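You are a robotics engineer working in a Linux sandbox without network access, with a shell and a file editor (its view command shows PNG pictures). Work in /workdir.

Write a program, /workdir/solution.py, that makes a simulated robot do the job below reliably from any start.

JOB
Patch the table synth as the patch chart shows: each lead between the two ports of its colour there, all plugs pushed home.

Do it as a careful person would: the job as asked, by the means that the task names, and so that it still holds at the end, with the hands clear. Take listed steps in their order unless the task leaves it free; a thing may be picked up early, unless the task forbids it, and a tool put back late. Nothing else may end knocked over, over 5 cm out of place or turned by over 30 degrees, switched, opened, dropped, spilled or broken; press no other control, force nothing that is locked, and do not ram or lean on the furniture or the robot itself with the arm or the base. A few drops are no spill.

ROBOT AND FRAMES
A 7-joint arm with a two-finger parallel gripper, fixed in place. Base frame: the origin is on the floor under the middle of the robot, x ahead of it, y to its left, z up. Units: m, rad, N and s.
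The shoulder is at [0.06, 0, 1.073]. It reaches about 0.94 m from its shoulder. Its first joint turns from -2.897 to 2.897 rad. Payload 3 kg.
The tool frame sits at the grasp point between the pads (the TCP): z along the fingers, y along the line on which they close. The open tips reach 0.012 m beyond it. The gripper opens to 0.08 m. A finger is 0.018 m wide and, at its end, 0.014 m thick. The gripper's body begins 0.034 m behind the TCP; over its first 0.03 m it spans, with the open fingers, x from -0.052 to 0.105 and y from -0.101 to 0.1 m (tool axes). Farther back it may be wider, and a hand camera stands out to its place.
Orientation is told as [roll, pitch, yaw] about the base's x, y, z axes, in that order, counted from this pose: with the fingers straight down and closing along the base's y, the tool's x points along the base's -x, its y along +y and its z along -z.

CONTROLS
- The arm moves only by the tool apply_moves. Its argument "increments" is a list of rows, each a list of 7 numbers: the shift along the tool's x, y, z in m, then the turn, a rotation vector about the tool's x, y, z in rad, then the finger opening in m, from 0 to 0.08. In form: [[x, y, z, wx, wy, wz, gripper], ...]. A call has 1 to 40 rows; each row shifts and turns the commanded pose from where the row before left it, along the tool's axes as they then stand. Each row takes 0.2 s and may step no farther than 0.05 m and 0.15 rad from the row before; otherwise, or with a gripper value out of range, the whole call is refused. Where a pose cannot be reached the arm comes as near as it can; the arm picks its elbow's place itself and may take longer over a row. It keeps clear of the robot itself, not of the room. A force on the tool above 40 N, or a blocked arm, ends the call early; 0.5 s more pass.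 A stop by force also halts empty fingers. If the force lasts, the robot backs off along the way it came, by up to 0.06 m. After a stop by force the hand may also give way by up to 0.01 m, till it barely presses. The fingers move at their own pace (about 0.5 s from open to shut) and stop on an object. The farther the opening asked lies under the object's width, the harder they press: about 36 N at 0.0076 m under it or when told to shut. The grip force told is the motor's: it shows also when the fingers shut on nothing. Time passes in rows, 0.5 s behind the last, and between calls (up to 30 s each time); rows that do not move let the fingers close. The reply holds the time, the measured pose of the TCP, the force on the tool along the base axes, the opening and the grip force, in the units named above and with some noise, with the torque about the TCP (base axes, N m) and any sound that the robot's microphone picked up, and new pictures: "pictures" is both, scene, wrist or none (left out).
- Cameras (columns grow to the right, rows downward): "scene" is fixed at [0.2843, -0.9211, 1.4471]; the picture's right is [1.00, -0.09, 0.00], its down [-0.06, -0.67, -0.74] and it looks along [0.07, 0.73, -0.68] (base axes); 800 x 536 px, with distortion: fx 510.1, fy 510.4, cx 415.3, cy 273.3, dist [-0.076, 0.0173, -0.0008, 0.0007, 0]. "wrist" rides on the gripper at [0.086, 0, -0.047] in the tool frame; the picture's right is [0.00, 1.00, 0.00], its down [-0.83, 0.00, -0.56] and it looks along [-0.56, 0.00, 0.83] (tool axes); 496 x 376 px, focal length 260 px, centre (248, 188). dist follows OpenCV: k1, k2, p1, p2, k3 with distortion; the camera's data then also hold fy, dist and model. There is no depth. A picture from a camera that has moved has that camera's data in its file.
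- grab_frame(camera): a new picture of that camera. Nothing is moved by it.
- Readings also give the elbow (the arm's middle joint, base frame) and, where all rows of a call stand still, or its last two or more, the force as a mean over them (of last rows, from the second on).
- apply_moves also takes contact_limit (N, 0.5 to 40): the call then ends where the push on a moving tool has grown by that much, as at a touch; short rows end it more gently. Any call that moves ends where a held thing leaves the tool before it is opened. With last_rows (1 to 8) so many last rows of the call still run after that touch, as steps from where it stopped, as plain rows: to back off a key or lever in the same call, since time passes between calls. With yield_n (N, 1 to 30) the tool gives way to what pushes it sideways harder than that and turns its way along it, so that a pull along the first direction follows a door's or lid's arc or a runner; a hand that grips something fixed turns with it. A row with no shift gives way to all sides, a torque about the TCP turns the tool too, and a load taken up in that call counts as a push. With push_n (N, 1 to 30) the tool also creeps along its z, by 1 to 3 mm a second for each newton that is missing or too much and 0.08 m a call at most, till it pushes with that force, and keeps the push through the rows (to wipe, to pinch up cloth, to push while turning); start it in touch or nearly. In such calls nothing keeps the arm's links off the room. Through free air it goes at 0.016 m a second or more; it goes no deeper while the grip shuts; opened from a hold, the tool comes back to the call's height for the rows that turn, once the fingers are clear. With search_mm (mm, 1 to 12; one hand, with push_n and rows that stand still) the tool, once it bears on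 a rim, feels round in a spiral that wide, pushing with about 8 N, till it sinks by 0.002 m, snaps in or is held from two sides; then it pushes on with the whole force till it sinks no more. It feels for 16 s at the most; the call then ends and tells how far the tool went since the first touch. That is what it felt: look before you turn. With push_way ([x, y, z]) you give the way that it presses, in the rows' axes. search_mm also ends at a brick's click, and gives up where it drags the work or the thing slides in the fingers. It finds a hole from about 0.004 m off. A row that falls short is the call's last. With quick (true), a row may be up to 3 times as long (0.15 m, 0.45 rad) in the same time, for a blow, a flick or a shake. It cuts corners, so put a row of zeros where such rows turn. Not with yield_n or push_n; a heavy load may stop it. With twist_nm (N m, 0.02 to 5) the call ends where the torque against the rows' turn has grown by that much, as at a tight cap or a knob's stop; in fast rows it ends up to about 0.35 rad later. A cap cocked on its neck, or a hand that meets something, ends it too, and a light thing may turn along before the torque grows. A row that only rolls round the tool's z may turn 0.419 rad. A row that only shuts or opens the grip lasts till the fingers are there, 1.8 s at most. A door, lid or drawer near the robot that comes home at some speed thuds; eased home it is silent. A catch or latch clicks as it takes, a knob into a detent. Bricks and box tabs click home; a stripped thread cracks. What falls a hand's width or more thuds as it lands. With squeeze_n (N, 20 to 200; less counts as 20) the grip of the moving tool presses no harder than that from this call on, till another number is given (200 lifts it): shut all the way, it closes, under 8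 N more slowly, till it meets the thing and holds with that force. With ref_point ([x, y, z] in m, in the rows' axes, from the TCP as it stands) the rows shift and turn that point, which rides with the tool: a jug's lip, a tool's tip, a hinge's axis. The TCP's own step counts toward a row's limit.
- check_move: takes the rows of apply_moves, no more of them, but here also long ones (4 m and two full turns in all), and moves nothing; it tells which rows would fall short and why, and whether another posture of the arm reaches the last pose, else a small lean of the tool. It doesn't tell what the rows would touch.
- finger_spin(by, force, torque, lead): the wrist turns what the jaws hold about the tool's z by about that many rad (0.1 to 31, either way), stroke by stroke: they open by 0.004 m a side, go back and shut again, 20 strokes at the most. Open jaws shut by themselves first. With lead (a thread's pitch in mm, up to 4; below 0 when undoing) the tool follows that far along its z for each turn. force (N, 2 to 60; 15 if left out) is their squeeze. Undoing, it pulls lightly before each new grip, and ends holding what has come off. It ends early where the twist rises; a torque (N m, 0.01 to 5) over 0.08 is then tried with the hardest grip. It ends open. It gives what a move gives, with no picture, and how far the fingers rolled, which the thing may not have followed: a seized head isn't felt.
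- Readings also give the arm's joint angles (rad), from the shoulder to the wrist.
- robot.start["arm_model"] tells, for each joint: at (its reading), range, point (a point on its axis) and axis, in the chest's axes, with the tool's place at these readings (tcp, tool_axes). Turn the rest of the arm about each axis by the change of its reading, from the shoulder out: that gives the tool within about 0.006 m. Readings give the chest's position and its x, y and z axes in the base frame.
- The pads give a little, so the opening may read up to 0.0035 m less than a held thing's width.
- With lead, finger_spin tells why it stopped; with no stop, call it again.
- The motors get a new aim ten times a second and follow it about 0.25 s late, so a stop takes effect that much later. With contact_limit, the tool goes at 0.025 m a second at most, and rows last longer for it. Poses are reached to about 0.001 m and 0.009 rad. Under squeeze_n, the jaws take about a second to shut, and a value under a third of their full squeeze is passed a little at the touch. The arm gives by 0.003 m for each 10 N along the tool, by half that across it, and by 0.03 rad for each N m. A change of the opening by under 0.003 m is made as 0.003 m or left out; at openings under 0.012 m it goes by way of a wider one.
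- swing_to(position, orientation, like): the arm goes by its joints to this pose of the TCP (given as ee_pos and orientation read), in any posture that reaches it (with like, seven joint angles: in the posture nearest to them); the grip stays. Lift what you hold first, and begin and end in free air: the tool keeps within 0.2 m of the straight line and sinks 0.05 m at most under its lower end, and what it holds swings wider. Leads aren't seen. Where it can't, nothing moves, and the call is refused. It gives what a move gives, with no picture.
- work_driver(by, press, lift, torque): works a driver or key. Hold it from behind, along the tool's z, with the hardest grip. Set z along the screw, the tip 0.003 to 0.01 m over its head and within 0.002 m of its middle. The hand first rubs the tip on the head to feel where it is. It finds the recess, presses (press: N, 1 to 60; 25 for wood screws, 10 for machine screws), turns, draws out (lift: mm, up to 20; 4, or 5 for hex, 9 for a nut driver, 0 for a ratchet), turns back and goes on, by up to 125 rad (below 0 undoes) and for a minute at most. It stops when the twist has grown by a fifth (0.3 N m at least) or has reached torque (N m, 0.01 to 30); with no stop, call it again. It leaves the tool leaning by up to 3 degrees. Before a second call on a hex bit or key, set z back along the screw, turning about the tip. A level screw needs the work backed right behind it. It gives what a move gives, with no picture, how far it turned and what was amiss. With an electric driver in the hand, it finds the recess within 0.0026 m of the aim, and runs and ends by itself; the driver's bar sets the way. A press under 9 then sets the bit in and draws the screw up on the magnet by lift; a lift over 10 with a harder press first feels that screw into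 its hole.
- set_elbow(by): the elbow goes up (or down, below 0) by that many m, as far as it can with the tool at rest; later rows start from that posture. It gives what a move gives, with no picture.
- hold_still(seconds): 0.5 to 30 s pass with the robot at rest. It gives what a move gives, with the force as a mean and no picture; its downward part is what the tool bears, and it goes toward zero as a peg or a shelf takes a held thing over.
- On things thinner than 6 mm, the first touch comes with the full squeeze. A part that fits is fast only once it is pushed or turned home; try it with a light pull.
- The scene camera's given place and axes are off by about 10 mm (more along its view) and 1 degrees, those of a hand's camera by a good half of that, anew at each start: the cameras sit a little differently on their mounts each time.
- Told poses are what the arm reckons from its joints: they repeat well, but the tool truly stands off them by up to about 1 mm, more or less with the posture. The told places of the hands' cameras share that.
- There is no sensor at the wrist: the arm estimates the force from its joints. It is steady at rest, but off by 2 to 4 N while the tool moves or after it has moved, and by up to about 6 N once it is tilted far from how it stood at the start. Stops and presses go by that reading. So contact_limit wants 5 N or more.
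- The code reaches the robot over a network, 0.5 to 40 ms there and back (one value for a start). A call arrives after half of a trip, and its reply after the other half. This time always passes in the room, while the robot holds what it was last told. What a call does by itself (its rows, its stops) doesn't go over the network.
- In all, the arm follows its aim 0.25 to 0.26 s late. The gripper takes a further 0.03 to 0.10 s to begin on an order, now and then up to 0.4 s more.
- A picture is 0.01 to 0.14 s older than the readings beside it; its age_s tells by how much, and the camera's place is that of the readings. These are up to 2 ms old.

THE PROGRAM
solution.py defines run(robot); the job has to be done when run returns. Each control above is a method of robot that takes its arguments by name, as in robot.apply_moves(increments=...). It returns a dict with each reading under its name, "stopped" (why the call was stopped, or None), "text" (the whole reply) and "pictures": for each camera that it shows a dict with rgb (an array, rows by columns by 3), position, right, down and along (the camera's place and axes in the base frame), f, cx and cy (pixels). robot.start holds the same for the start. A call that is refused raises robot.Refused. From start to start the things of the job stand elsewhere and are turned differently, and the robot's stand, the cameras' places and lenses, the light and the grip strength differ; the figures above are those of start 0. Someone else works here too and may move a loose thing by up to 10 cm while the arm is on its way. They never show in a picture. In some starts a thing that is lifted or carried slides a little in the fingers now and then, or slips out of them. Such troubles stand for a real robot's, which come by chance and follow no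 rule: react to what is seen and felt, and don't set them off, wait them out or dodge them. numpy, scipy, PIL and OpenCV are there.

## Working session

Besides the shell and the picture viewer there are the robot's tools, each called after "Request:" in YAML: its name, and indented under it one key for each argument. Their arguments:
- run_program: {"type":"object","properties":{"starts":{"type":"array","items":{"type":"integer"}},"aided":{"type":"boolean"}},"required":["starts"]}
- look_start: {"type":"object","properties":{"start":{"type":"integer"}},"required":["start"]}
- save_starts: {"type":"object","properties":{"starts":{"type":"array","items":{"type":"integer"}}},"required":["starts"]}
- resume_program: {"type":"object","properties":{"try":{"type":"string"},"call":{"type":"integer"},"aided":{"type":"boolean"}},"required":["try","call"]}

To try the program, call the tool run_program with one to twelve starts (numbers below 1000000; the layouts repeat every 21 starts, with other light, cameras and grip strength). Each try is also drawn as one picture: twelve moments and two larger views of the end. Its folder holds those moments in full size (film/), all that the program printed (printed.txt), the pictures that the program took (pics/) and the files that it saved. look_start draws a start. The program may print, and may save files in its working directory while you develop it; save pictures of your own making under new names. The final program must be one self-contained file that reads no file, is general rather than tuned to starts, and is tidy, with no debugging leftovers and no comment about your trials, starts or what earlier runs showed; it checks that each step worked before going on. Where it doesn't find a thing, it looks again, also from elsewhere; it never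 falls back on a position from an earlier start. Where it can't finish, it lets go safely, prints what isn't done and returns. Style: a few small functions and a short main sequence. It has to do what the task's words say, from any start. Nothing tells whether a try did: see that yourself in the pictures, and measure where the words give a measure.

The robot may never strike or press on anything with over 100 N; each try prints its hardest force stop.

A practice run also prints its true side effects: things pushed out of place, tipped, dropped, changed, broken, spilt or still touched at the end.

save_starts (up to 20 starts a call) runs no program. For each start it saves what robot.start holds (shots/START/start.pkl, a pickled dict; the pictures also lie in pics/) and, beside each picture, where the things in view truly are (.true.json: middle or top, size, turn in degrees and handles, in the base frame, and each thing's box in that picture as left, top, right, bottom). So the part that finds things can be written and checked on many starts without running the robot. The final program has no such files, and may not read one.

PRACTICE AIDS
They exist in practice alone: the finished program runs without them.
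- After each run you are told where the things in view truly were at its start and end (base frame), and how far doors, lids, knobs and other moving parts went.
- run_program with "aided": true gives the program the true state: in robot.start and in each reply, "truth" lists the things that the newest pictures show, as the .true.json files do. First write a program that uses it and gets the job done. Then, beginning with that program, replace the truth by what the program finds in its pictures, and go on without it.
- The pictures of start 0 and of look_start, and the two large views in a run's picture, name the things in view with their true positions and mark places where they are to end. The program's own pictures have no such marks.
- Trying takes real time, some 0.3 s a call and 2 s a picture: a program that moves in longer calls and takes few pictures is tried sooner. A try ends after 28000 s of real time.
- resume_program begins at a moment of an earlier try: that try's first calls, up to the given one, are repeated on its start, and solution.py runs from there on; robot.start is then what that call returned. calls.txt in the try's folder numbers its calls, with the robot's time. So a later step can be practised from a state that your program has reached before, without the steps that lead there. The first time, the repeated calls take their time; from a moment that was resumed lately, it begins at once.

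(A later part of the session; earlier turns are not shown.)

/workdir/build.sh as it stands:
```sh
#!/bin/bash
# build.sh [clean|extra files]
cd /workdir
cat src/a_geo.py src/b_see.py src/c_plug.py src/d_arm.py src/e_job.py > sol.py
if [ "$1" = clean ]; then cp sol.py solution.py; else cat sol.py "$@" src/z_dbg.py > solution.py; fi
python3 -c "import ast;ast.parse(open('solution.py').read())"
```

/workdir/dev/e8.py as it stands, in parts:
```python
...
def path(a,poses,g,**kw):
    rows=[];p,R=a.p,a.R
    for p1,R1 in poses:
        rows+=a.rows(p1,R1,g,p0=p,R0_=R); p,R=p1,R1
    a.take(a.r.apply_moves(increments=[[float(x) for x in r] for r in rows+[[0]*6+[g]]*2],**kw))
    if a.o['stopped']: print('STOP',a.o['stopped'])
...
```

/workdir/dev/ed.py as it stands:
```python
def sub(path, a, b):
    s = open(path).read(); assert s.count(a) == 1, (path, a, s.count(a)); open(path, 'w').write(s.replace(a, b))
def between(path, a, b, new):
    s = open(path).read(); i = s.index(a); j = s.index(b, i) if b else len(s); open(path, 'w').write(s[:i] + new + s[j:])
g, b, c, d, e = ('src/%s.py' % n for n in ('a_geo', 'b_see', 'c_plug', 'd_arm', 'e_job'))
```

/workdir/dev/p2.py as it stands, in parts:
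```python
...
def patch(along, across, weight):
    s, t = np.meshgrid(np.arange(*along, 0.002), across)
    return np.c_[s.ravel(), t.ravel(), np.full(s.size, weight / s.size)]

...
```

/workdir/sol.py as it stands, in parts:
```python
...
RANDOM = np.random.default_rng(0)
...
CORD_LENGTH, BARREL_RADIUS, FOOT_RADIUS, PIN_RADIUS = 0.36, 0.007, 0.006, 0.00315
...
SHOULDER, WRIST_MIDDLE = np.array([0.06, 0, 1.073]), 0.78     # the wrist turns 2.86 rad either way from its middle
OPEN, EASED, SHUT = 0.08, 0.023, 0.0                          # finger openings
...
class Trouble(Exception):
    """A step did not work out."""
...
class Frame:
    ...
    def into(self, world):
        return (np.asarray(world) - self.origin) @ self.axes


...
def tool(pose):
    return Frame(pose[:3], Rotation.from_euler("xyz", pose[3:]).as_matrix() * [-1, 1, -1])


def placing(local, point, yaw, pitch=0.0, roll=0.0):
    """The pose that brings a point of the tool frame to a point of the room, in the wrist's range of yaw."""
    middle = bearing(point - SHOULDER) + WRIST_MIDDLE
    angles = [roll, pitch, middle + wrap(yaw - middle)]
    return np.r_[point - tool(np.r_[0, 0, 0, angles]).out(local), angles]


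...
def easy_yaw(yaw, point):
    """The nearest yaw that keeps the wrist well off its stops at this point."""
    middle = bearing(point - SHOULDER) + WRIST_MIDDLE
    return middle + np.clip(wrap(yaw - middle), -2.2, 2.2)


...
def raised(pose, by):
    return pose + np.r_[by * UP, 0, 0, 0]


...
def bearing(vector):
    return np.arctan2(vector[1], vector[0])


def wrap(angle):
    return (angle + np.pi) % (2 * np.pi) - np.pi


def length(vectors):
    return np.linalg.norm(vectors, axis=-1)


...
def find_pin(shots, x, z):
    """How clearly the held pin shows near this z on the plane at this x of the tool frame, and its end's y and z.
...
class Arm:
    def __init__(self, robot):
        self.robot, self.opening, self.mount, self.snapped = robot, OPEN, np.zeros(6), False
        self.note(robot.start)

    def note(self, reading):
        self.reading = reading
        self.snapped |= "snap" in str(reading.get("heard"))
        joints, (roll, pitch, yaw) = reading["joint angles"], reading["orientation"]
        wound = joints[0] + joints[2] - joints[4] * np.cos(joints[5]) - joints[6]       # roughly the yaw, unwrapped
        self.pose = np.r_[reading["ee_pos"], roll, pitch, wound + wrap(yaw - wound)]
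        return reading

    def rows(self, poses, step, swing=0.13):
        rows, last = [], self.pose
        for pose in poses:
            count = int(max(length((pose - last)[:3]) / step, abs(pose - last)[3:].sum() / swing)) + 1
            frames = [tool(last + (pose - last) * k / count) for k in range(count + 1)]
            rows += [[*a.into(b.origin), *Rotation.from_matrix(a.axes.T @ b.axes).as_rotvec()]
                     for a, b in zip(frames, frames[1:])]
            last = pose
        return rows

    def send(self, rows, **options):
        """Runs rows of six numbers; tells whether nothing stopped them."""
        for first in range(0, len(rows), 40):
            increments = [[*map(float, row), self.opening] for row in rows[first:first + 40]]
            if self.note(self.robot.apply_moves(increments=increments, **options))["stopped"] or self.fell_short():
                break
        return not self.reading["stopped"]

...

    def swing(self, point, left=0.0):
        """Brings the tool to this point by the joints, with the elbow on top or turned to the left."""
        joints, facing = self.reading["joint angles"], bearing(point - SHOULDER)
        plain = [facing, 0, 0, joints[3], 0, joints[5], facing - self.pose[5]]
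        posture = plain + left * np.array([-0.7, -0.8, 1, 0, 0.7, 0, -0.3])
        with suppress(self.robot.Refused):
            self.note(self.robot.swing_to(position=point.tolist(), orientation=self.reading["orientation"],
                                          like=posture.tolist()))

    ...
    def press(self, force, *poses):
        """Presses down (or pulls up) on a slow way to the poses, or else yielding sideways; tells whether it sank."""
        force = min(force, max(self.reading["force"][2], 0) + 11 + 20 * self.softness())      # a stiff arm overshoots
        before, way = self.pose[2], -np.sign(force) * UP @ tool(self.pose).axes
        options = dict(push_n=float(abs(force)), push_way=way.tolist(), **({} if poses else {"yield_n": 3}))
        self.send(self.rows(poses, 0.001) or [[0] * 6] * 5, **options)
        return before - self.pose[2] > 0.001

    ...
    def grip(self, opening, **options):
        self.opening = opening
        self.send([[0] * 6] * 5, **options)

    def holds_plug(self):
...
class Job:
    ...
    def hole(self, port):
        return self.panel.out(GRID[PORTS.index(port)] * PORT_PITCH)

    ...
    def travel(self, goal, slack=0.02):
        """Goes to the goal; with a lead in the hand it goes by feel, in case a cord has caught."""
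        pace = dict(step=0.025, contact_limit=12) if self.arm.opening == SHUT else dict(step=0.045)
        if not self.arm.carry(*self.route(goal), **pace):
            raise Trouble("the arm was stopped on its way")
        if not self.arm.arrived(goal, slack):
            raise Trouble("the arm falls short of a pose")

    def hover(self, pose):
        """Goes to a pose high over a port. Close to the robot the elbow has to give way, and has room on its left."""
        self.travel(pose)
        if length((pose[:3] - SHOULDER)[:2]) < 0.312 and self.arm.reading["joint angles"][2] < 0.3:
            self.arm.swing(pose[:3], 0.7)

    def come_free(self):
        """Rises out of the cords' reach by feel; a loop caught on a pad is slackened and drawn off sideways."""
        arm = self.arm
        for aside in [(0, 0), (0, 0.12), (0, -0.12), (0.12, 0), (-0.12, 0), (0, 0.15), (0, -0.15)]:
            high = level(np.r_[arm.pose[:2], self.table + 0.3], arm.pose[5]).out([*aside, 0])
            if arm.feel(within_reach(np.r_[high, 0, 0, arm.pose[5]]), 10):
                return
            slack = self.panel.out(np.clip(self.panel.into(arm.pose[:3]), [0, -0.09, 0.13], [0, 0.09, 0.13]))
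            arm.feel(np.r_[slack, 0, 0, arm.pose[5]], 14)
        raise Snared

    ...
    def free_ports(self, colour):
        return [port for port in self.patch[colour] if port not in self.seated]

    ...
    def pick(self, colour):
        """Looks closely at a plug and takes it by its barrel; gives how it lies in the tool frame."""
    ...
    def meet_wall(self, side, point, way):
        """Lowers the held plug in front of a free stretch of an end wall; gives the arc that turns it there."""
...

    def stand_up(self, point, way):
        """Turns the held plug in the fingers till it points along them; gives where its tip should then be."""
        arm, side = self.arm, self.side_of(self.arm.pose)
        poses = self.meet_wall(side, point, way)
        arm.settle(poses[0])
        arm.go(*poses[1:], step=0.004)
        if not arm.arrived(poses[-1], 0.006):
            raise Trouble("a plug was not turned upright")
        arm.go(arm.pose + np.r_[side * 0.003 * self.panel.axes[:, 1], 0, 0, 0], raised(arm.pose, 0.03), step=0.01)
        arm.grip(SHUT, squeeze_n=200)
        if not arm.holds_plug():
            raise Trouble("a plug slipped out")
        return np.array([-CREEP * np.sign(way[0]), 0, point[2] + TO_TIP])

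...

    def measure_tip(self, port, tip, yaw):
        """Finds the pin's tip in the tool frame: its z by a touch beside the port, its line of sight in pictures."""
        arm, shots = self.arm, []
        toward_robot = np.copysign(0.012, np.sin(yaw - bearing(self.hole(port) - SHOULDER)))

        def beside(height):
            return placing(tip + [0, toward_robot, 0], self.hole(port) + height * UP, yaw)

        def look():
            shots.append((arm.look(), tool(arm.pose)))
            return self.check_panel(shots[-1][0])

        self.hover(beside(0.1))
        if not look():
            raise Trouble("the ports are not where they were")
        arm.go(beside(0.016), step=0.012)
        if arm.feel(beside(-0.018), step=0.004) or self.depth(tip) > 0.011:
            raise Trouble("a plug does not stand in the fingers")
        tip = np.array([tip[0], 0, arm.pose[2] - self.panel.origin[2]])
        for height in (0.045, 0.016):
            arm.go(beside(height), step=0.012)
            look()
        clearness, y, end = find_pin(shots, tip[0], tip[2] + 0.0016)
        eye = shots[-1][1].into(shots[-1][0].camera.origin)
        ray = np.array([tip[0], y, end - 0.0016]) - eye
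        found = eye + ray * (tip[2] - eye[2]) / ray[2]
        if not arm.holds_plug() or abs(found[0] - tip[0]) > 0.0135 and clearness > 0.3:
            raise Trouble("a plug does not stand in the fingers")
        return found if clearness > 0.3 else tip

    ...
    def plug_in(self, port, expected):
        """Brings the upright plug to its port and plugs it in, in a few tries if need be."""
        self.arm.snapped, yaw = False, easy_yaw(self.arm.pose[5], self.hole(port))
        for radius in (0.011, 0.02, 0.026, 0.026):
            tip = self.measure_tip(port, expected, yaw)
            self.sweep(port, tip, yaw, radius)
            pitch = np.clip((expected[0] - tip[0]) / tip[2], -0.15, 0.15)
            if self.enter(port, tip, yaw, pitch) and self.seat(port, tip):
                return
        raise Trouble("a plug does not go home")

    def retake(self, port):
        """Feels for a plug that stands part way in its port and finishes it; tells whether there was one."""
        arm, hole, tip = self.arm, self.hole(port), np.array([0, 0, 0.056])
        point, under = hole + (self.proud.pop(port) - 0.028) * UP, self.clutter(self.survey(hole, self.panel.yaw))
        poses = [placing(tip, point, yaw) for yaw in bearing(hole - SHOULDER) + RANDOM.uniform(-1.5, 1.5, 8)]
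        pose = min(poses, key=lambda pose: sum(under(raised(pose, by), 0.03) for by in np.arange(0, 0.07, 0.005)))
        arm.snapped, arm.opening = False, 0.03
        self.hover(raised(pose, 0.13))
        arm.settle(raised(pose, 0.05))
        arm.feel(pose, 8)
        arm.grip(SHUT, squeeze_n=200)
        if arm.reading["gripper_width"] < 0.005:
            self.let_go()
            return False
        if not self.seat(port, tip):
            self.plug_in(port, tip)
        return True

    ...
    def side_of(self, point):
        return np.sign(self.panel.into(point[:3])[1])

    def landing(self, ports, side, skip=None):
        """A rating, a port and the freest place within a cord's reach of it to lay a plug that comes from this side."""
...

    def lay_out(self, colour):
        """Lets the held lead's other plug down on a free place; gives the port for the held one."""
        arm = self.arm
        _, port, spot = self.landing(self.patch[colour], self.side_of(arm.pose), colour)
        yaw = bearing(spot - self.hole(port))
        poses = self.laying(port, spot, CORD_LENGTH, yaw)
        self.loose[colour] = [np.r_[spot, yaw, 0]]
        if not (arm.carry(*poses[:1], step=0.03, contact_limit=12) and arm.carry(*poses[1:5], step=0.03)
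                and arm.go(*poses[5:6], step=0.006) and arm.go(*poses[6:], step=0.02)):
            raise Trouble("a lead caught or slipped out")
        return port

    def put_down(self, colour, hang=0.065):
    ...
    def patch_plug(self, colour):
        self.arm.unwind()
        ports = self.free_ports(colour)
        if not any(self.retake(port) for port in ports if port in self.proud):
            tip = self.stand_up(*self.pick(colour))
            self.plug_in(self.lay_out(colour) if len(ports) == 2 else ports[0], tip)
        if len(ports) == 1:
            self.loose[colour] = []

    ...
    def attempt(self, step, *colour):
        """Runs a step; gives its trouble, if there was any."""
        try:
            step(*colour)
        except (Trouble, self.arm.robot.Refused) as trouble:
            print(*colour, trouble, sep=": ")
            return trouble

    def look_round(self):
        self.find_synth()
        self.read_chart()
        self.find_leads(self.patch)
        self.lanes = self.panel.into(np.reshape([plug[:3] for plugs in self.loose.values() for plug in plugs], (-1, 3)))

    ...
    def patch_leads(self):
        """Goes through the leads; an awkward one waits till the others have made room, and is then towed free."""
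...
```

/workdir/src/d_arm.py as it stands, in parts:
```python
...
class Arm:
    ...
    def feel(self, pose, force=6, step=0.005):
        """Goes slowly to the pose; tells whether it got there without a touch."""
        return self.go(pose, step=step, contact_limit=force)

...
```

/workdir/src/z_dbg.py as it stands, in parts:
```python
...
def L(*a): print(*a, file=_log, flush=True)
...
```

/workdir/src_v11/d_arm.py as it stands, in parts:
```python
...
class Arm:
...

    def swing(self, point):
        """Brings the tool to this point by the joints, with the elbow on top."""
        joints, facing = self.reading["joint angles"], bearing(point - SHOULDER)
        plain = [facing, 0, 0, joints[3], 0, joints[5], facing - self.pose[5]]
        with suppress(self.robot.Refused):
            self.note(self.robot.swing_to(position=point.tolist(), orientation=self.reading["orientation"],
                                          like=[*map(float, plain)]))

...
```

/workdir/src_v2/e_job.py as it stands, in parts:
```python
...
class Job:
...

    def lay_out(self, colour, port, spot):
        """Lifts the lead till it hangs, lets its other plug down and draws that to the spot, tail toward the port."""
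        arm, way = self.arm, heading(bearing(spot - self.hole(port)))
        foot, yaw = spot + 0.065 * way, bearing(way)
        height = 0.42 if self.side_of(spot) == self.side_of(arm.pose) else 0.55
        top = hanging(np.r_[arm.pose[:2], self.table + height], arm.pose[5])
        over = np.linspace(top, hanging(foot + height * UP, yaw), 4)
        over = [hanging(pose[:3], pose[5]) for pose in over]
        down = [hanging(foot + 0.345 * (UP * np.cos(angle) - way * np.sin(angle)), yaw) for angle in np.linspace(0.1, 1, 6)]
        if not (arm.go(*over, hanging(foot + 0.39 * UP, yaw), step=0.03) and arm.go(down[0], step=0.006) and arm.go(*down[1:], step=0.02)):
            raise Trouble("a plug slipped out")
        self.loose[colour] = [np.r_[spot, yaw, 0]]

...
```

```bash
cd /workdir && python3 - <<'E'
import sys; sys.path.insert(0,'dev')
from ed import *
sub(d,'''    def swing(self, point, left=0.0):
        """Brings the tool to this point by the joints, with the elbow on top or turned to the left."""
''','''    def swing(self, point):
        """Brings the tool to this point by the joints, with the elbow on top."""
''')
sub(d,"        posture = plain + left * np.array([-0.7, -0.8, 1, 0, 0.7, 0, -0.3])\n","")
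sub(d,"like=posture.tolist()))","like=[*map(float, plain)]))")
sub(d,'''        self.note(robot.start)
''','''        self.slant = np.zeros(6)
        self.note(robot.start)
''')
sub(d,'''wound + wrap(yaw - wound)]
        return reading
''','''wound + wrap(yaw - wound)] - self.slant
        return reading

    def set_slant(self, pitch):
        """Pitches the hand by this much more than its poses say, till it lets go of a plug that it holds aslant."""
        self.slant[4] = pitch
        self.note(self.reading)
''')
sub(d,"frames = [tool(last + (pose - last) * k / count) for","frames = [tool(self.slant + last + (pose - last) * k / count) for")
sub(d,"UP @ tool(self.pose).axes","UP @ tool(self.slant + self.pose).axes")
sub(d,'''        self.opening = opening
        self.send(''','''        self.opening = opening
        self.slant *= opening == SHUT
        self.send(''')
between(e,"    def hover(self","    def come_free(self","")
sub(e,"    def stand_up(self, point, way):\n        \"\"\"Turns the held plug in the fingers till it points along them; gives where its tip should then be.\"\"\"",
      "    def stand_up(self, point, way, slant):\n        \"\"\"Turns the held plug upright, leaving the fingers at this slant to it; gives where its tip should be.\"\"\"")
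sub(e,'''        poses = self.meet_wall(side, point, way)
''','''        poses = np.array(self.meet_wall(side, point, way))
        poses[:, 4] += np.linspace(0, slant, len(poses))
''')
sub(e,'''    def measure_tip(self''','''    def slant_at(self, port):
        """How far the hand leans away from the robot at this port, so that the elbow stays off its stop."""
        return 0.22 * (length((self.hole(port) - SHOULDER)[:2]) < 0.317)

    def yaw_at(self, port, wanted):
        facing = bearing(self.hole(port) - SHOULDER)
        if self.slant_at(port):
            return facing + np.clip(wrap(wanted - facing), -0.4, 0.4)
        return easy_yaw(wanted, self.hole(port))

    def hover(self, port, pose):
        self.arm.set_slant(self.slant_at(port))
        self.travel(pose)
        if self.slant_at(port):
            self.arm.swing(pose[:3])

    def measure_tip(self''')
sub(e,"self.hover(beside(0.1))","self.hover(port, beside(0.1))")
sub(e,"self.hover(raised(pose, 0.13))","self.hover(port, raised(pose, 0.13))")
sub(e,'''        clearness, y, end = find_pin(shots, tip[0], tip[2] + 0.0016)
        eye = shots[-1][1].into(shots[-1][0].camera.origin)
        ray = np.array([tip[0], y, end - 0.0016]) - eye
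''','''        eye = shots[-1][1].into(shots[-1][0].camera.origin)
        bulge = 0.9 * PIN_RADIUS * (length(eye - tip) / (eye - tip)[0] - 1)       # of the round end, seen from above
        clearness, y, end = find_pin(shots, tip[0], tip[2] + bulge)
        ray = np.array([tip[0], y, end - bulge]) - eye
''')
sub(e,"False, easy_yaw(self.arm.pose[5], self.hole(port))","False, self.yaw_at(port, self.arm.pose[5])")
sub(e,'''        poses = [placing(tip, point, yaw) for yaw in bearing(hole - SHOULDER) + RANDOM.uniform(-1.5, 1.5, 8)]
''','''        yaws = bearing(hole - SHOULDER) + RANDOM.uniform(-1.4, 1.4, 8)
        poses = [placing(tip, point, self.yaw_at(port, yaw)) for yaw in yaws]
''')
sub(e,'''    def lay_out(self, colour):
        """Lets the held lead's other plug down on a free place; gives the port for the held one."""
        arm = self.arm
        _, port, spot = self.landing(self.patch[colour], self.side_of(arm.pose), colour)
        yaw = bearing(spot - self.hole(port))
''','''    def lay_out(self, colour, port, spot):
        """Lets the held lead's other plug down on the spot, with its tail toward the port for the held one."""
        arm, yaw = self.arm, bearing(spot - self.hole(port))
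''')
sub(e,'''            raise Trouble("a lead caught or slipped out")
        return port
''','''            raise Trouble("a lead caught or slipped out")
''')
sub(e,'''            tip = self.stand_up(*self.pick(colour))
            self.plug_in(self.lay_out(colour) if len(ports) == 2 else ports[0], tip)
''','''            held = self.pick(colour)
            _, port, spot = self.landing(ports, self.side_of(self.arm.pose), colour)
            tip = self.stand_up(*held, self.slant_at(port))
            if len(ports) == 2:
                self.lay_out(colour, port, spot)
            self.plug_in(port, tip)
''')
E
cat > dev/xs.py <<'E'


def run(robot):
    job = Job(robot); job.look_round(); note = job.arm.note
    def n2(r):
        o = note(r)
        if 'passed' in str(r['stopped']) or 'snap' in str(r.get('heard')): L('      q', r['joint angles'], str(r['stopped'])[50:75])
        return o
    job.arm.note = n2
    job.next_lead = lambda f: 'orange' if job.free_ports('orange') and f['orange'] < 3 else None
    job.patch_leads()
    if (1, 2) in job.seated:
        job.seated.discard((1, 2)); job.proud[1, 2] = 0.002; job.attempt(job.patch_plug, 'orange')
E
./build.sh dev/xs.py; awk 'length>120' sol.py
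```

```text
(no output)
```

Request:
run_program:
  starts: [853,855,633,435]
  aided: true

```text
start 853: the program ran to its end; ended at 901 s after 320 calls; force stops 1, the hardest at 40 N; side effects: none; picture: runs/055_start853/film.png
truly, at the start (base frame, m): red lead middle [0.476, 0.241, 0.735]; red plug middle [0.467, 0.12, 0.737], turned -178.0 degrees; red plug middle [0.501, 0.119, 0.737], turned -172.0 degrees; yellow lead middle [0.399, -0.491, 0.733]; yellow plug middle [0.322, -0.403, 0.737], turned 69.0 degrees; yellow plug middle [0.348, -0.374, 0.737], turned 45.0 degrees; orange lead middle [0.337, 0.275, 0.733]; orange plug middle [0.311, 0.155, 0.737], turned 165.0 degrees; orange plug middle [0.347, 0.152, 0.737], turned 141.0 degrees; purple lead middle [0.505, -0.516, 0.733]; purple plug middle [0.48, -0.395, 0.737], turned 175.0 degrees; purple plug middle [0.516, -0.393, 0.737], turned 52.0 degrees; blue lead middle [0.521, 0.231, 0.738]; blue plug middle [0.603, 0.138, 0.737], turned 38.0 degrees; blue plug middle [0.627, 0.184, 0.737], turned 71.0 degrees; green lead middle [0.406, 0.233, 0.733]
truly, at the end (base frame, m): red lead middle [0.476, 0.241, 0.734]; red plug middle [0.467, 0.12, 0.737], turned 178.0 degrees; red plug middle [0.501, 0.119, 0.737], turned -173.0 degrees; yellow lead middle [0.399, -0.491, 0.733]; yellow plug middle [0.322, -0.403, 0.737], turned 69.0 degrees; yellow plug middle [0.348, -0.374, 0.737], turned 45.0 degrees; orange lead middle [0.344, 0.039, 0.78]; orange plug middle [0.329, -0.057, 0.781], turned -143.0 degrees; orange plug middle [0.401, 0.088, 0.738], turned -69.0 degrees; purple lead middle [0.505, -0.516, 0.733]; purple plug middle [0.48, -0.395, 0.737],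 turned 175.0 degrees; purple plug middle [0.516, -0.393, 0.737], turned 52.0 degrees; blue lead middle [0.521, 0.231, 0.737]; blue plug middle [0.603, 0.139, 0.737], turned 37.0 degrees; blue plug middle [0.627, 0.184, 0.737], turned 71.0 degrees; green lead middle [0.337, 0.082, 0.733]

start 855: the program ran to its end; ended at 598 s after 230 calls; force stops 0; side effects: none; picture: runs/055_start855/film.png
truly, at the start (base frame, m): red lead middle [0.47, 0.236, 0.733]; red plug middle [0.464, 0.114, 0.737], turned 21.0 degrees; red plug middle [0.499, 0.117, 0.737], turned 19.0 degrees; yellow lead middle [0.316, -0.537, 0.733]; yellow plug middle [0.327, -0.415, 0.737], turned 159.0 degrees; yellow plug middle [0.361, -0.423, 0.737], turned 36.0 degrees; orange lead middle [0.31, 0.24, 0.733]; orange plug middle [0.303, 0.118, 0.737], turned 174.0 degrees; orange plug middle [0.339, 0.121, 0.737], turned 150.0 degrees; purple lead middle [0.483, -0.482, 0.734]; purple plug middle [0.518, -0.365, 0.737], turned 155.0 degrees; purple plug middle [0.552, -0.38, 0.737], turned 155.0 degrees; blue lead middle [0.555, 0.234, 0.733]; blue plug middle [0.537, 0.112, 0.737], turned 12.0 degrees; blue plug middle [0.573, 0.112, 0.737], turned 170.0 degrees; green lead middle [0.405, 0.234, 0.733]
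truly, at the end (base frame, m): red lead middle [0.47, 0.236, 0.733]; red plug middle [0.463, 0.114, 0.737], turned 20.0 degrees; red plug middle [0.499, 0.116, 0.737], turned 80.0 degrees; yellow lead middle [0.316, -0.537, 0.733]; yellow plug middle [0.327, -0.415, 0.737], turned 159.0 degrees; yellow plug middle [0.361, -0.423, 0.737], turned 36.0 degrees; orange lead middle [0.427, -0.075, 0.813]; orange plug middle [0.422, -0.149, 0.781], turned -128.0 degrees; orange plug middle [0.346, -0.037, 0.781], turned -172.0 degrees; purple lead middle [0.483, -0.482, 0.734]; purple plug middle [0.518, -0.365, 0.737], turned 155.0 degrees; purple plug middle [0.552, -0.38, 0.737], turned 155.0 degrees; blue lead middle [0.555, 0.234, 0.733]; blue plug middle [0.537, 0.112, 0.737], turned 12.0 degrees; blue plug middle [0.573, 0.112, 0.737], turned 170.0 degrees; green lead middle [0.404, 0.234, 0.733]

start 633: the program ran to its end; ended at 399 s after 161 calls; force stops 0; side effects: none; picture: runs/055_start633/film.png
truly, at the start (base frame, m): red lead middle [0.484, 0.147, 0.733]; red plug middle [0.464, 0.026, 0.737], turned 15.0 degrees; red plug middle [0.5, 0.025, 0.737], turned 13.0 degrees; yellow lead middle [0.39, -0.546, 0.733]; yellow plug middle [0.331, -0.442, 0.737], turned 114.0 degrees; yellow plug middle [0.362, -0.424, 0.737], turned 31.0 degrees; orange lead middle [0.321, 0.148, 0.733]; orange plug middle [0.309, 0.026, 0.737], turned 172.0 degrees; orange plug middle [0.345, 0.028, 0.737], turned 141.0 degrees; purple lead middle [0.485, -0.613, 0.733]; purple plug middle [0.478, -0.49, 0.737], turned 164.0 degrees; purple plug middle [0.513, -0.494, 0.737], turned 58.0 degrees; blue lead middle [0.607, 0.07, 0.733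]; blue plug middle [0.55, -0.039, 0.737], turned -2.0 degrees; blue plug middle [0.584, -0.051, 0.737], turned 148.0 degrees; green lead middle [0.374, 0.145, 0.733]
truly, at the end (base frame, m): red lead middle [0.485, 0.146, 0.733]; red plug middle [0.465, 0.024, 0.737], turned 141.0 degrees; red plug middle [0.5, 0.025, 0.737], turned 21.0 degrees; yellow lead middle [0.39, -0.546, 0.733]; yellow plug middle [0.331, -0.442, 0.737], turned 114.0 degrees; yellow plug middle [0.362, -0.424, 0.737], turned 31.0 degrees; orange lead middle [0.417, -0.169, 0.81]; orange plug middle [0.424, -0.23, 0.781], turned -97.0 degrees; orange plug middle [0.327, -0.135, 0.781], turned 159.0 degrees; purple lead middle [0.485, -0.613, 0.733]; purple plug middle [0.478, -0.49, 0.737], turned 164.0 degrees; purple plug middle [0.513, -0.494, 0.737], turned 58.0 degrees; blue lead middle [0.607, 0.07, 0.733]; blue plug middle [0.55, -0.039, 0.737], turned -2.0 degrees; blue plug middle [0.584, -0.051, 0.737], turned 148.0 degrees; green lead middle [0.374, 0.144, 0.733]

start 435: the program ran to its end; ended at 606 s after 234 calls; force stops 1, the hardest at 40 N; side effects: none; picture: runs/055_start435/film.png
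truly, at the start (base frame, m): red lead middle [0.47, 0.236, 0.733]; red plug middle [0.464, 0.113, 0.737], turned 21.0 degrees; red plug middle [0.499, 0.117, 0.737], turned 19.0 degrees; yellow lead middle [0.316, -0.537, 0.733]; yellow plug middle [0.326, -0.415, 0.737], turned 159.0 degrees; yellow plug middle [0.361, -0.423, 0.737], turned 36.0 degrees; orange lead middle [0.31, 0.24, 0.733]; orange plug middle [0.303, 0.118, 0.737], turned 174.0 degrees; orange plug middle [0.339, 0.121, 0.737], turned 150.0 degrees; purple lead middle [0.483, -0.483, 0.734]; purple plug middle [0.518, -0.365, 0.737], turned 155.0 degrees; purple plug middle [0.551, -0.38, 0.737], turned 155.0 degrees; blue lead middle [0.555, 0.233, 0.733]; blue plug middle [0.537, 0.112, 0.737], turned 12.0 degrees; blue plug middle [0.573, 0.112, 0.737], turned 170.0 degrees; green lead middle [0.405, 0.234, 0.733]
truly, at the end (base frame, m): red lead middle [0.469, 0.235, 0.733]; red plug middle [0.46, 0.113, 0.737], turned 9.0 degrees; red plug middle [0.499, 0.116, 0.737], turned 134.0 degrees; yellow lead middle [0.316, -0.537, 0.733]; yellow plug middle [0.326, -0.415, 0.737], turned 159.0 degrees; orange lead middle [0.404, -0.093, 0.81]; orange plug middle [0.421, -0.15, 0.781], turned -145.0 degrees; orange plug middle [0.344, -0.038, 0.781], turned -157.0 degrees; purple plug middle [0.518, -0.365, 0.737], turned 155.0 degrees; purple plug middle [0.551, -0.38, 0.737], turned 155.0 degrees; blue lead middle [0.555, 0.233, 0.733]; blue plug middle [0.537, 0.112, 0.737], turned 12.0 degrees; blue plug middle [0.573, 0.112, 0.737], turned 170.0 degrees; green lead middle [0.402, 0.233, 0.733]; green plug middle [0.387, 0.112, 0.737], turned 55.0 degrees; green plug middle [0.425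, 0.11, 0.737], turned 175.0 degrees
```

```bash
cd /workdir; for r in runs/055_*; do echo == $r; cat $r/summary.txt; awk '/> measure_tip \[\[1, 2\]|> retake/{p=1} /> come_free|> put_down/{p=0} p' $r/log.txt | grep -v -e '  pic ' -e '^> twist' -e '< find_pin' -e '> enter' -e '> push' | sed -e "s/'//g" -e 's/, yield_n: 3/Y/' -e 's/stopped in row.*/ST/' -e 's/ None//' -e 's/cpu.*//' -e 's/contact_limit/cl/' -e 's/truth in hand orange plug/T/'| cut -c1-130; done
```

```text
== runs/055_start435
orange no plug lies free
> measure_tip [[1, 2], [-0.0059  0.      0.0593], 0.2726] call 50 t 157.0 q [0.447, -0.412, -0.602, 2.896, -0.394, 0.628, -0.833]
  reach 52 swing_to [-0.052, -0.469, -0.091, 2.901, -0.159, 0.92, -0.293] ]
   55 {cl: 6} [0.3434, -0.05, 0.8407] [0.0, 0.222, 0.276] F [-0.1, -0.4, -0.3] 0.013  ST
< measure_tip [-0.0054  0.0006  0.0657] 
   62 {cl: 6} [0.3404, -0.0391, 0.8292] [0.002, 0.216, 0.274] F [-0.2, 0.0, -2.8] 0.013  ST
< enter True 
   63 {push_n: 14.0Y} [0.341, -0.0391, 0.8225] [0.002, 0.208, 0.275] F [-3.6, -0.5, 11.2] 0.013 
   64 {push_n: 29.0Y} [0.3413, -0.0387, 0.8125] [0.0, 0.203, 0.274] F [-1.9, 0.4, 15.2] 0.0133 
   65 {push_n: 29.0Y} [0.3411, -0.0387, 0.8037] [0.007, 0.197, 0.276] F [-3.1, 0.3, 25.6] 0.0133 snap
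      q [-0.056, 0.019, -0.084, 2.946, -0.201, 0.367, -0.222] 
   66 {} [0.3411, -0.0385, 0.8037] [0.002, 0.199, 0.272] F [-2.0, -0.9, 16.1] 0.0133 
> retake [[1, 2]] call 192 t 512.1 q [-0.499, -0.428, 0.089, 2.618, 0.04, 0.946, -1.81]
  reach 198 swing_to [-0.031, -0.466, -0.063, 2.894, -0.134, 0.927, -0.264] N
   202 {push_n: 20.0Y} [0.347, -0.0364, 0.8052] [0.0, 0.217, 0.279] F [-2.9, -2.9, 19.4] 0.013 
   203 {push_n: 28.0} [0.3479, -0.0366, 0.8012] [-0.002, 0.213, 0.269] F [-2.4, -1.3, 29.8] 0.0133 
   204 {push_n: 29.0Y} [0.3479, -0.0365, 0.8012] [-0.002, 0.213, 0.272] F [-2.3, -0.7, 28.2] 0.0133 
   205 {push_n: 28.0} [0.348, -0.0365, 0.8012] [0.0, 0.213, 0.271] F [-1.6, -1.3, 27.4] 0.0133 
   206 {push_n: 29.0Y} [0.3481, -0.0365, 0.8012] [0.002, 0.217, 0.272] F [-3.4, -0.7, 30.8] 0.0133 
   207 {push_n: 28.0} [0.3481, -0.0365, 0.8011] [0.0, 0.215, 0.267] F [-0.1, -3.6, 28.5] 0.0133 
   208 {} [0.3481, -0.0365, 0.8011] [0.0, 0.215, 0.27] F [1.3, 0.3, 14.9] 0.0133 
> pull_out [[1, 2], [0.    0.    0.056]] call 208 t 548.4 q [-0.056, 0.047, -0.07, 2.915, -0.213, 0.386, -0.19]
   209 {push_n: 9.0} [0.3455, -0.037, 0.8073] [0.0, 0.223, 0.272] F [2.5, -4.9, -6.2] 0.0133 
   210 {push_n: 9.0} [0.3458, -0.0366, 0.8104] [-0.002, 0.223, 0.262] F [-0.9, -6.0, -6.9] 0.0133 
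   211 {push_n: 9.0} [0.3456, -0.0365, 0.8191] [0.0, 0.223, 0.27] F [-0.2, -1.2, -5.9] 0.0133 
   212 {push_n: 9.0} [0.3461, -0.0363, 0.8489] [0.004, 0.223, 0.272] F [1.0, 0.2, -1.8] 0.0133 pop
< pull_out True 
> measure_tip [[1, 2], [0.    0.    0.056], 0.2718] call 212 t 567.0 q [-0.047, -0.161, -0.065, 2.934, -0.164, 0.583, -0.236]
  reach 214 swing_to [-0.058, -0.44, -0.075, 2.889, -0.154, 0.901, -0.284] N
   T [ 0.0016 -0.0001  0.0198] 1
   217 {cl: 6} [0.3473, -0.0495, 0.8312] [0.004, 0.222, 0.273] F [-1.4, -0.7, -1.3] 0.0133  ST
   T [0.0022 0.0001 0.0201] 1
   T [ 0.0023 -0.0001  0.0203] 1
< measure_tip [0.0023 0.0001 0.0562] 
   226 {cl: 6} [0.3446, -0.0373, 0.8196] [-0.005, 0.178, 0.27] F [0.9, 0.6, -3.8] 0.013  ST
< enter True 
   227 {push_n: 14.0Y} [0.3447, -0.0376, 0.8144] [-0.003, 0.178, 0.272] F [-1.3, 2.0, 13.1] 0.013 
   228 {push_n: 29.0Y} [0.3457, -0.0376, 0.803] [0.0, 0.178, 0.272] F [-0.2, -1.4, 14.9] 0.013 snap
      q [-0.07, 0.028, -0.07, 2.944, -0.208, 0.34, -0.209] 
   229 {push_n: 24.0Y} [0.346, -0.0374, 0.8028] [0.001, 0.178, 0.272] F [-0.1, 0.2, 22.0] 0.013 
   230 {} [0.346, -0.0374, 0.8028] [0.001, 0.178, 0.272] F [2.5, 0.4, 13.4] 0.013 
== runs/055_start633

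> measure_tip [[1, 2], [-0.0059  0.      0.0593], -0.0660] call 50 t 156.6 q [0.141, -0.45, -0.649, 2.911, -0.456, 0.653, -1.197]
  reach 52 swing_to [-0.436, -0.428, -0.037, 2.869, -0.127, 0.908, -0.312] ]
   T [-0.006  -0.0001  0.026 ] 2
   55 {cl: 6} [0.3208, -0.1472, 0.837] [0.0, 0.222, -0.066] F [-2.8, 1.8, 1.7] 0.0129  ST
   T [-0.006  -0.      0.0265] 3
   T [-0.0063  0.0001  0.0263] 2
< measure_tip [-0.0049  0.0004  0.0625] 
   64 {cl: 6} [0.3218, -0.1344, 0.8239] [0.0, 0.202, -0.066] F [-0.3, 0.6, -3.5] 0.0129  ST
< enter True 
   65 {push_n: 14.0Y} [0.322, -0.1347, 0.8189] [0.004, 0.204, -0.066] F [-1.9, 0.2, 12.5] 0.0129 
   66 {push_n: 29.0Y} [0.3219, -0.1352, 0.8152] [0.003, 0.197, -0.065] F [-2.6, 3.3, 25.1] 0.0129 
   67 {push_n: 29.0Y} [0.3215, -0.1347, 0.8078] [0.0, 0.199, -0.068] F [-2.3, -1.0, 19.3] 0.0129 
   68 {push_n: 29.0Y} [0.3214, -0.1347, 0.8048] [0.002, 0.197, -0.066] F [-3.3, 2.2, 29.6] 0.0129 snap
      q [-0.431, 0.035, -0.047, 2.916, -0.202, 0.38, -0.216] 
   69 {} [0.3214, -0.1347, 0.8048] [0.003, 0.195, -0.068] F [-0.9, -1.4, 14.7] 0.0129 
> retake [[1, 2]] call 119 t 300.3 q [-0.03, -0.34, -0.522, 2.503, -0.208, 0.949, -1.981]
  reach 125 swing_to [-0.476, -0.426, -0.028, 2.866, 0.086, 0.909, 0.304] ]
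   130 {push_n: 19.5Y} [0.3278, -0.1347, 0.8043] [-0.003, 0.218, -0.871] F [-4.2, 2.7, 19.4] 0.0125 
   131 {push_n: 28.0} [0.3281, -0.1358, 0.8018] [0.002, 0.213, -0.878] F [-2.1, 3.0, 27.4] 0.0129 
   132 {push_n: 29.0Y} [0.3281, -0.1357, 0.8018] [0.0, 0.213, -0.873] F [-0.6, 1.9, 28.6] 0.0129 
   133 {push_n: 28.0} [0.3282, -0.1357, 0.8018] [0.0, 0.213, -0.875] F [-1.7, 1.8, 26.2] 0.0129 
   134 {push_n: 29.0Y} [0.3282, -0.1356, 0.8018] [0.0, 0.213, -0.871] F [-1.0, 2.1, 26.2] 0.0129 
   135 {push_n: 28.0} [0.3282, -0.1357, 0.8018] [0.0, 0.213, -0.878] F [-0.9, 1.3, 25.7] 0.0129 
   136 {} [0.3282, -0.1357, 0.8018] [0.0, 0.213, -0.871] F [2.1, 0.0, 15.5] 0.0129 
> pull_out [[1, 2], [0.    0.    0.056]] call 136 t 338.1 q [-0.386, 0.063, -0.079, 2.887, 0.232, 0.398, 0.185]
   137 {push_n: 9.0} [0.327, -0.1346, 0.8064] [-0.003, 0.215, -0.874] F [4.9, -1.2, -6.1] 0.0129 
   138 {push_n: 9.0} [0.3269, -0.1349, 0.8088] [-0.007, 0.218, -0.876] F [3.5, -0.3, -5.7] 0.0129 
   139 {push_n: 9.0} [0.3267, -0.1348, 0.8109] [-0.005, 0.216, -0.879] F [1.3, -4.3, -5.5] 0.0129 
   140 {push_n: 9.0} [0.3264, -0.1344, 0.8159] [-0.004, 0.217, -0.874] F [0.7, -0.7, -6.3] 0.0129 
   141 {push_n: 9.0} [0.3266, -0.134, 0.8464] [-0.004, 0.22, -0.869] F [0.6, 1.4, -0.7] 0.0129 pop
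< pull_out True 
> measure_tip [[1, 2], [0.    0.    0.056], -0.8662] call 141 t 361.7 q [-0.353, -0.129, -0.141, 2.906, 0.11, 0.571, 0.279]
  reach 143 swing_to [-0.412, -0.4, -0.059, 2.857, 0.077, 0.888, 0.353] ]
   T [0.0007 0.     0.0215] 1
   146 {cl: 6} [0.3355, -0.1264, 0.8317] [-0.004, 0.22, -0.871] F [-1.4, 0.0, 1.7] 0.0129  ST
   T [-0.     -0.0006  0.0207] 1
   T [ 0.0001 -0.0009  0.021 ] 2
< measure_tip [-0.0001  0.0001  0.0572] 
   153 {cl: 6} [0.3269, -0.1347, 0.82] [-0.003, 0.222, -0.872] F [-0.7, 0.8, -1.4] 0.0129  ST
< enter True 
   154 {push_n: 14.0Y} [0.3273, -0.1348, 0.8144] [-0.005, 0.223, -0.871] F [-3.1, 2.2, 9.1] 0.0129 
   155 {push_n: 28.1Y} [0.3275, -0.1354, 0.8065] [-0.003, 0.222, -0.871] F [-2.9, 3.1, 17.0] 0.0129 
   156 {push_n: 29.0Y} [0.3275, -0.1358, 0.8018] [-0.002, 0.218, -0.871] F [-4.3, 2.8, 29.6] 0.0129 snap
      q [-0.37, 0.063, -0.094, 2.883, 0.227, 0.407, 0.187] 
   157 {} [0.3274, -0.1358, 0.8018] [-0.002, 0.216, -0.871] F [-0.9, 0.5, 14.2] 0.0129 
== runs/055_start853
orange there is no room for the fingers
orange there is no room for the fingers
orange there is no room for the fingers
> measure_tip [[1, 2], [-0.0059  0.      0.0593], 0.1925] call 52 t 163.8 q [0.117, -0.377, -0.305, 2.925, -0.194, 0.583, -1.131]
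  reach 54 swing_to [-0.099, -0.515, -0.127, 2.932, -0.183, 0.939, -0.271] ]
   T [-0.0067  0.      0.0269] 1
   57 {cl: 6} [0.3264, -0.0702, 0.8377] [0.003, 0.218, 0.192] F [0.5, -0.6, 1.9] 0.0128  ST
   T [-0.0067  0.0005  0.0267] 2
   T [-0.0065  0.0006  0.0266] 2
< measure_tip [-0.0057  0.0004  0.0637] 
   64 {cl: 6} [0.3244, -0.0583, 0.8209] [-0.002, 0.21, 0.197] F [-0.5, -2.1, 6.5] 0.0128 
< enter True 
   65 {push_n: 25.5Y} [0.3238, -0.0583, 0.8156] [0.0, 0.206, 0.197] F [-2.2, -0.3, 18.7] 0.0128 
   66 {push_n: 29.0Y} [0.3237, -0.0584, 0.8074] [0.0, 0.204, 0.197] F [-4.4, 0.4, 24.4] 0.0128 snap
      q [-0.099, -0.023, -0.127, 2.986, -0.236, 0.375, -0.195] 
   67 {} [0.3237, -0.0584, 0.8074] [0.002, 0.208, 0.199] F [-1.6, 0.3, 15.3] 0.0128 
> retake [[1, 2]] call 279 t 787.8 q [-0.66, 0.628, -0.246, 1.325, 0.414, 1.695, 0.473]
  reach 285 swing_to [-0.323, -0.51, 0.086, 2.93, 0.148, 0.935, 0.258] ]
   289 {push_n: 22.8Y} [0.3308, -0.0573, 0.8042] [-0.002, 0.209, -0.607] F [-2.4, -2.4, 21.7] 0.013 
   290 {push_n: 28.0} [0.3307, -0.0576, 0.8017] [0.005, 0.217, -0.604] F [-5.9, 0.2, 26.3] 0.0128 
   291 {push_n: 29.0Y} [0.3306, -0.0575, 0.8017] [0.004, 0.211, -0.602] F [-3.4, -2.4, 30.5] 0.0128 
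   292 {push_n: 28.0} [0.3302, -0.0575, 0.8016] [0.007, 0.208, -0.607] F [-3.1, -0.8, 29.4] 0.0128 
   293 {push_n: 29.0Y} [0.3303, -0.0575, 0.8016] [0.005, 0.209, -0.604] F [-2.9, -0.2, 29.7] 0.0128 
   294 {push_n: 28.0} [0.3303, -0.0575, 0.8016] [0.007, 0.209, -0.609] F [-0.8, 0.3, 26.5] 0.0128 
   295 {} [0.3303, -0.0575, 0.8016] [0.007, 0.209, -0.602] F [2.4, -0.5, 14.9] 0.0128 
> pull_out [[1, 2], [0.    0.    0.056]] call 295 t 839.5 q [-0.25, 0.016, 0.047, 2.962, 0.246, 0.363, 0.162]
   296 {push_n: 9.0} [0.329, -0.0573, 0.8053] [0.004, 0.209, -0.6] F [4.4, -5.0, -7.4] 0.0128 
   297 {push_n: 9.0} [0.329, -0.0569, 0.8084] [-0.002, 0.213, -0.602] F [4.4, -5.8, -8.5] 0.0128 
   298 {push_n: 9.0} [0.3289, -0.057, 0.8111] [0.0, 0.215, -0.602] F [4.9, -5.0, -9.3] 0.0128 
   299 {push_n: 9.0} [0.3284, -0.0571, 0.8218] [0.005, 0.215, -0.602] F [1.0, -1.1, -0.8] 0.0128 pop
   300 {push_n: 9.0} [0.3277, -0.057, 0.8811] [0.004, 0.214, -0.601] F [-0.5, -1.0, 0.7] 0.0128 
< pull_out True 
> measure_tip [[1, 2], [0.    0.    0.056], -0.6010] call 300 t 863.1 q [-0.237, -0.342, -0.003, 2.981, 0.12, 0.703, 0.26]
  reach 302 swing_to [-0.283, -0.483, 0.084, 2.922, 0.15, 0.913, 0.286] ]
   T [0.0003 0.0005 0.0213] 1
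   305 {cl: 6} [0.3366, -0.0472, 0.8319] [-0.004, 0.222, -0.604] F [-0.3, -2.6, 2.0] 0.0128  ST
   T [-0.      0.0003  0.021 ] 0
   T [0.0002 0.0005 0.021 ] 1
< measure_tip [-0.0006 -0.0009  0.0579] 
   312 {cl: 6} [0.33, -0.0573, 0.8189] [-0.003, 0.23, -0.604] F [0.3, -2.1, -1.8] 0.0128  ST
< enter True 
   313 {push_n: 14.0Y} [0.3302, -0.0574, 0.8135] [-0.006, 0.234, -0.605] F [-1.7, -1.0, 11.6] 0.0128 
   314 {push_n: 29.0Y} [0.3301, -0.0578, 0.8061] [-0.004, 0.229, -0.606] F [-2.0, -3.1, 19.3] 0.0128 
   315 {push_n: 29.0Y} [0.33, -0.0577, 0.8021] [-0.003, 0.231, -0.604] F [2.0, -2.2, 0.7] 0.0128 snap ST
      q [-0.264, 0.019, 0.054, 2.95, 0.218, 0.394, 0.182]  limit at 40 N (the readi
== runs/055_start855
orange no plug lies free
> measure_tip [[1, 2], [-0.0059  0.      0.0593], 0.2729] call 50 t 155.6 q [0.466, -0.4, -0.625, 2.889, -0.412, 0.623, -0.827]
  reach 52 swing_to [-0.047, -0.463, -0.096, 2.901, -0.159, 0.911, -0.295] ]
   T [-0.0071 -0.0006  0.0261] 2
   55 {cl: 6} [0.3448, -0.0503, 0.8373] [0.004, 0.218, 0.269] F [3.5, 1.9, 1.8] 0.013  ST
   T [-0.0063  0.0003  0.0264] 3
   T [-0.0067  0.0005  0.0261] 3
< measure_tip [-0.0057  0.0004  0.0643] 
   62 {cl: 6} [0.3409, -0.0386, 0.8237] [0.0, 0.225, 0.277] F [1.3, 0.2, -0.3] 0.013  ST
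< enter True 
   63 {push_n: 14.0Y} [0.3409, -0.0385, 0.8193] [0.0, 0.223, 0.277] F [-2.1, -0.3, 9.4] 0.013 
   64 {push_n: 28.4Y} [0.3405, -0.0384, 0.8087] [-0.002, 0.22, 0.279] F [3.1, 0.0, 10.3] 0.013 
   65 {push_n: 29.0Y} [0.3403, -0.0382, 0.8045] [-0.003, 0.202, 0.279] F [2.8, 1.3, 27.6] 0.013 snap
      q [-0.052, 0.014, -0.087, 2.948, -0.232, 0.372, -0.195] 
   66 {} [0.3402, -0.0381, 0.8045] [-0.003, 0.206, 0.279] F [5.5, -1.1, 14.2] 0.013 
> retake [[1, 2]] call 191 t 513.3 q [-0.536, -0.424, 0.117, 2.625, 0.059, 0.946, -1.847]
  reach 197 swing_to [-0.04, -0.459, -0.058, 2.897, -0.126, 0.911, -0.243] ]
   202 {push_n: 22.6Y} [0.3474, -0.0361, 0.8025] [0.0, 0.227, 0.241] F [0.2, 0.3, 21.2] 0.013 
   203 {push_n: 28.0} [0.3479, -0.0361, 0.8011] [-0.002, 0.218, 0.241] F [0.0, 3.3, 27.3] 0.013 
   204 {push_n: 29.0Y} [0.3479, -0.0361, 0.8011] [-0.003, 0.22, 0.244] F [-0.8, 3.2, 31.0] 0.013 
   205 {push_n: 28.0} [0.348, -0.036, 0.8011] [-0.002, 0.216, 0.239] F [0.8, 3.0, 26.3] 0.013 
   206 {push_n: 29.0Y} [0.348, -0.036, 0.8011] [-0.002, 0.217, 0.241] F [0.1, 2.8, 29.7] 0.013 
   207 {push_n: 28.0} [0.3481, -0.0362, 0.801] [0.0, 0.217, 0.243] F [1.0, 0.6, 31.5] 0.0132 
   208 {} [0.348, -0.036, 0.801] [-0.004, 0.218, 0.243] F [5.0, 1.8, 15.5] 0.0132 
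> pull_out [[1, 2], [0.    0.    0.056]] call 208 t 549.9 q [-0.058, 0.047, -0.066, 2.913, -0.206, 0.391, -0.168]
   209 {push_n: 9.0} [0.3471, -0.0361, 0.8086] [-0.002, 0.22, 0.244] F [8.3, -2.3, -6.9] 0.013 
   210 {push_n: 9.0} [0.3466, -0.0361, 0.8214] [-0.003, 0.222, 0.241] F [4.6, 1.7, -0.4] 0.013 pop
   211 {push_n: 9.0} [0.3462, -0.0361, 0.8701] [-0.004, 0.223, 0.242] F [3.7, 0.3, 0.6] 0.013 
< pull_out True 
> measure_tip [[1, 2], [0.    0.    0.056], 0.2420] call 211 t 562.7 q [-0.044, -0.246, -0.063, 2.932, -0.15, 0.672, -0.216]
  reach 213 swing_to [-0.056, -0.429, -0.079, 2.885, -0.147, 0.899, -0.262] ]
   T [0.0016 0.0002 0.0197] 2
   216 {cl: 6} [0.3493, -0.0483, 0.8312] [0.002, 0.22, 0.243] F [2.7, -0.8, 2.0] 0.0132  ST
   T [ 0.0013 -0.0002  0.0197] 2
   T [0.0006 0.     0.0204] 2
< measure_tip [-0.0006  0.0001  0.0582] 
   223 {cl: 6} [0.3465, -0.0363, 0.8165] [-0.003, 0.232, 0.241] F [3.4, 1.3, -0.6] 0.013  ST
< enter True 
   224 {push_n: 14.0Y} [0.3468, -0.0361, 0.8114] [-0.003, 0.234, 0.241] F [0.1, 0.0, 9.8] 0.013 
   225 {push_n: 28.8Y} [0.3476, -0.0362, 0.801] [-0.005, 0.234, 0.241] F [-1.2, -0.3, 25.6] 0.0132 snap
      q [-0.056, 0.051, -0.065, 2.904, -0.209, 0.414, -0.161] 
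   226 {} [0.3475, -0.0362, 0.801] [-0.005, 0.232, 0.241] F [1.5, -0.2, 13.8] 0.0132 
```

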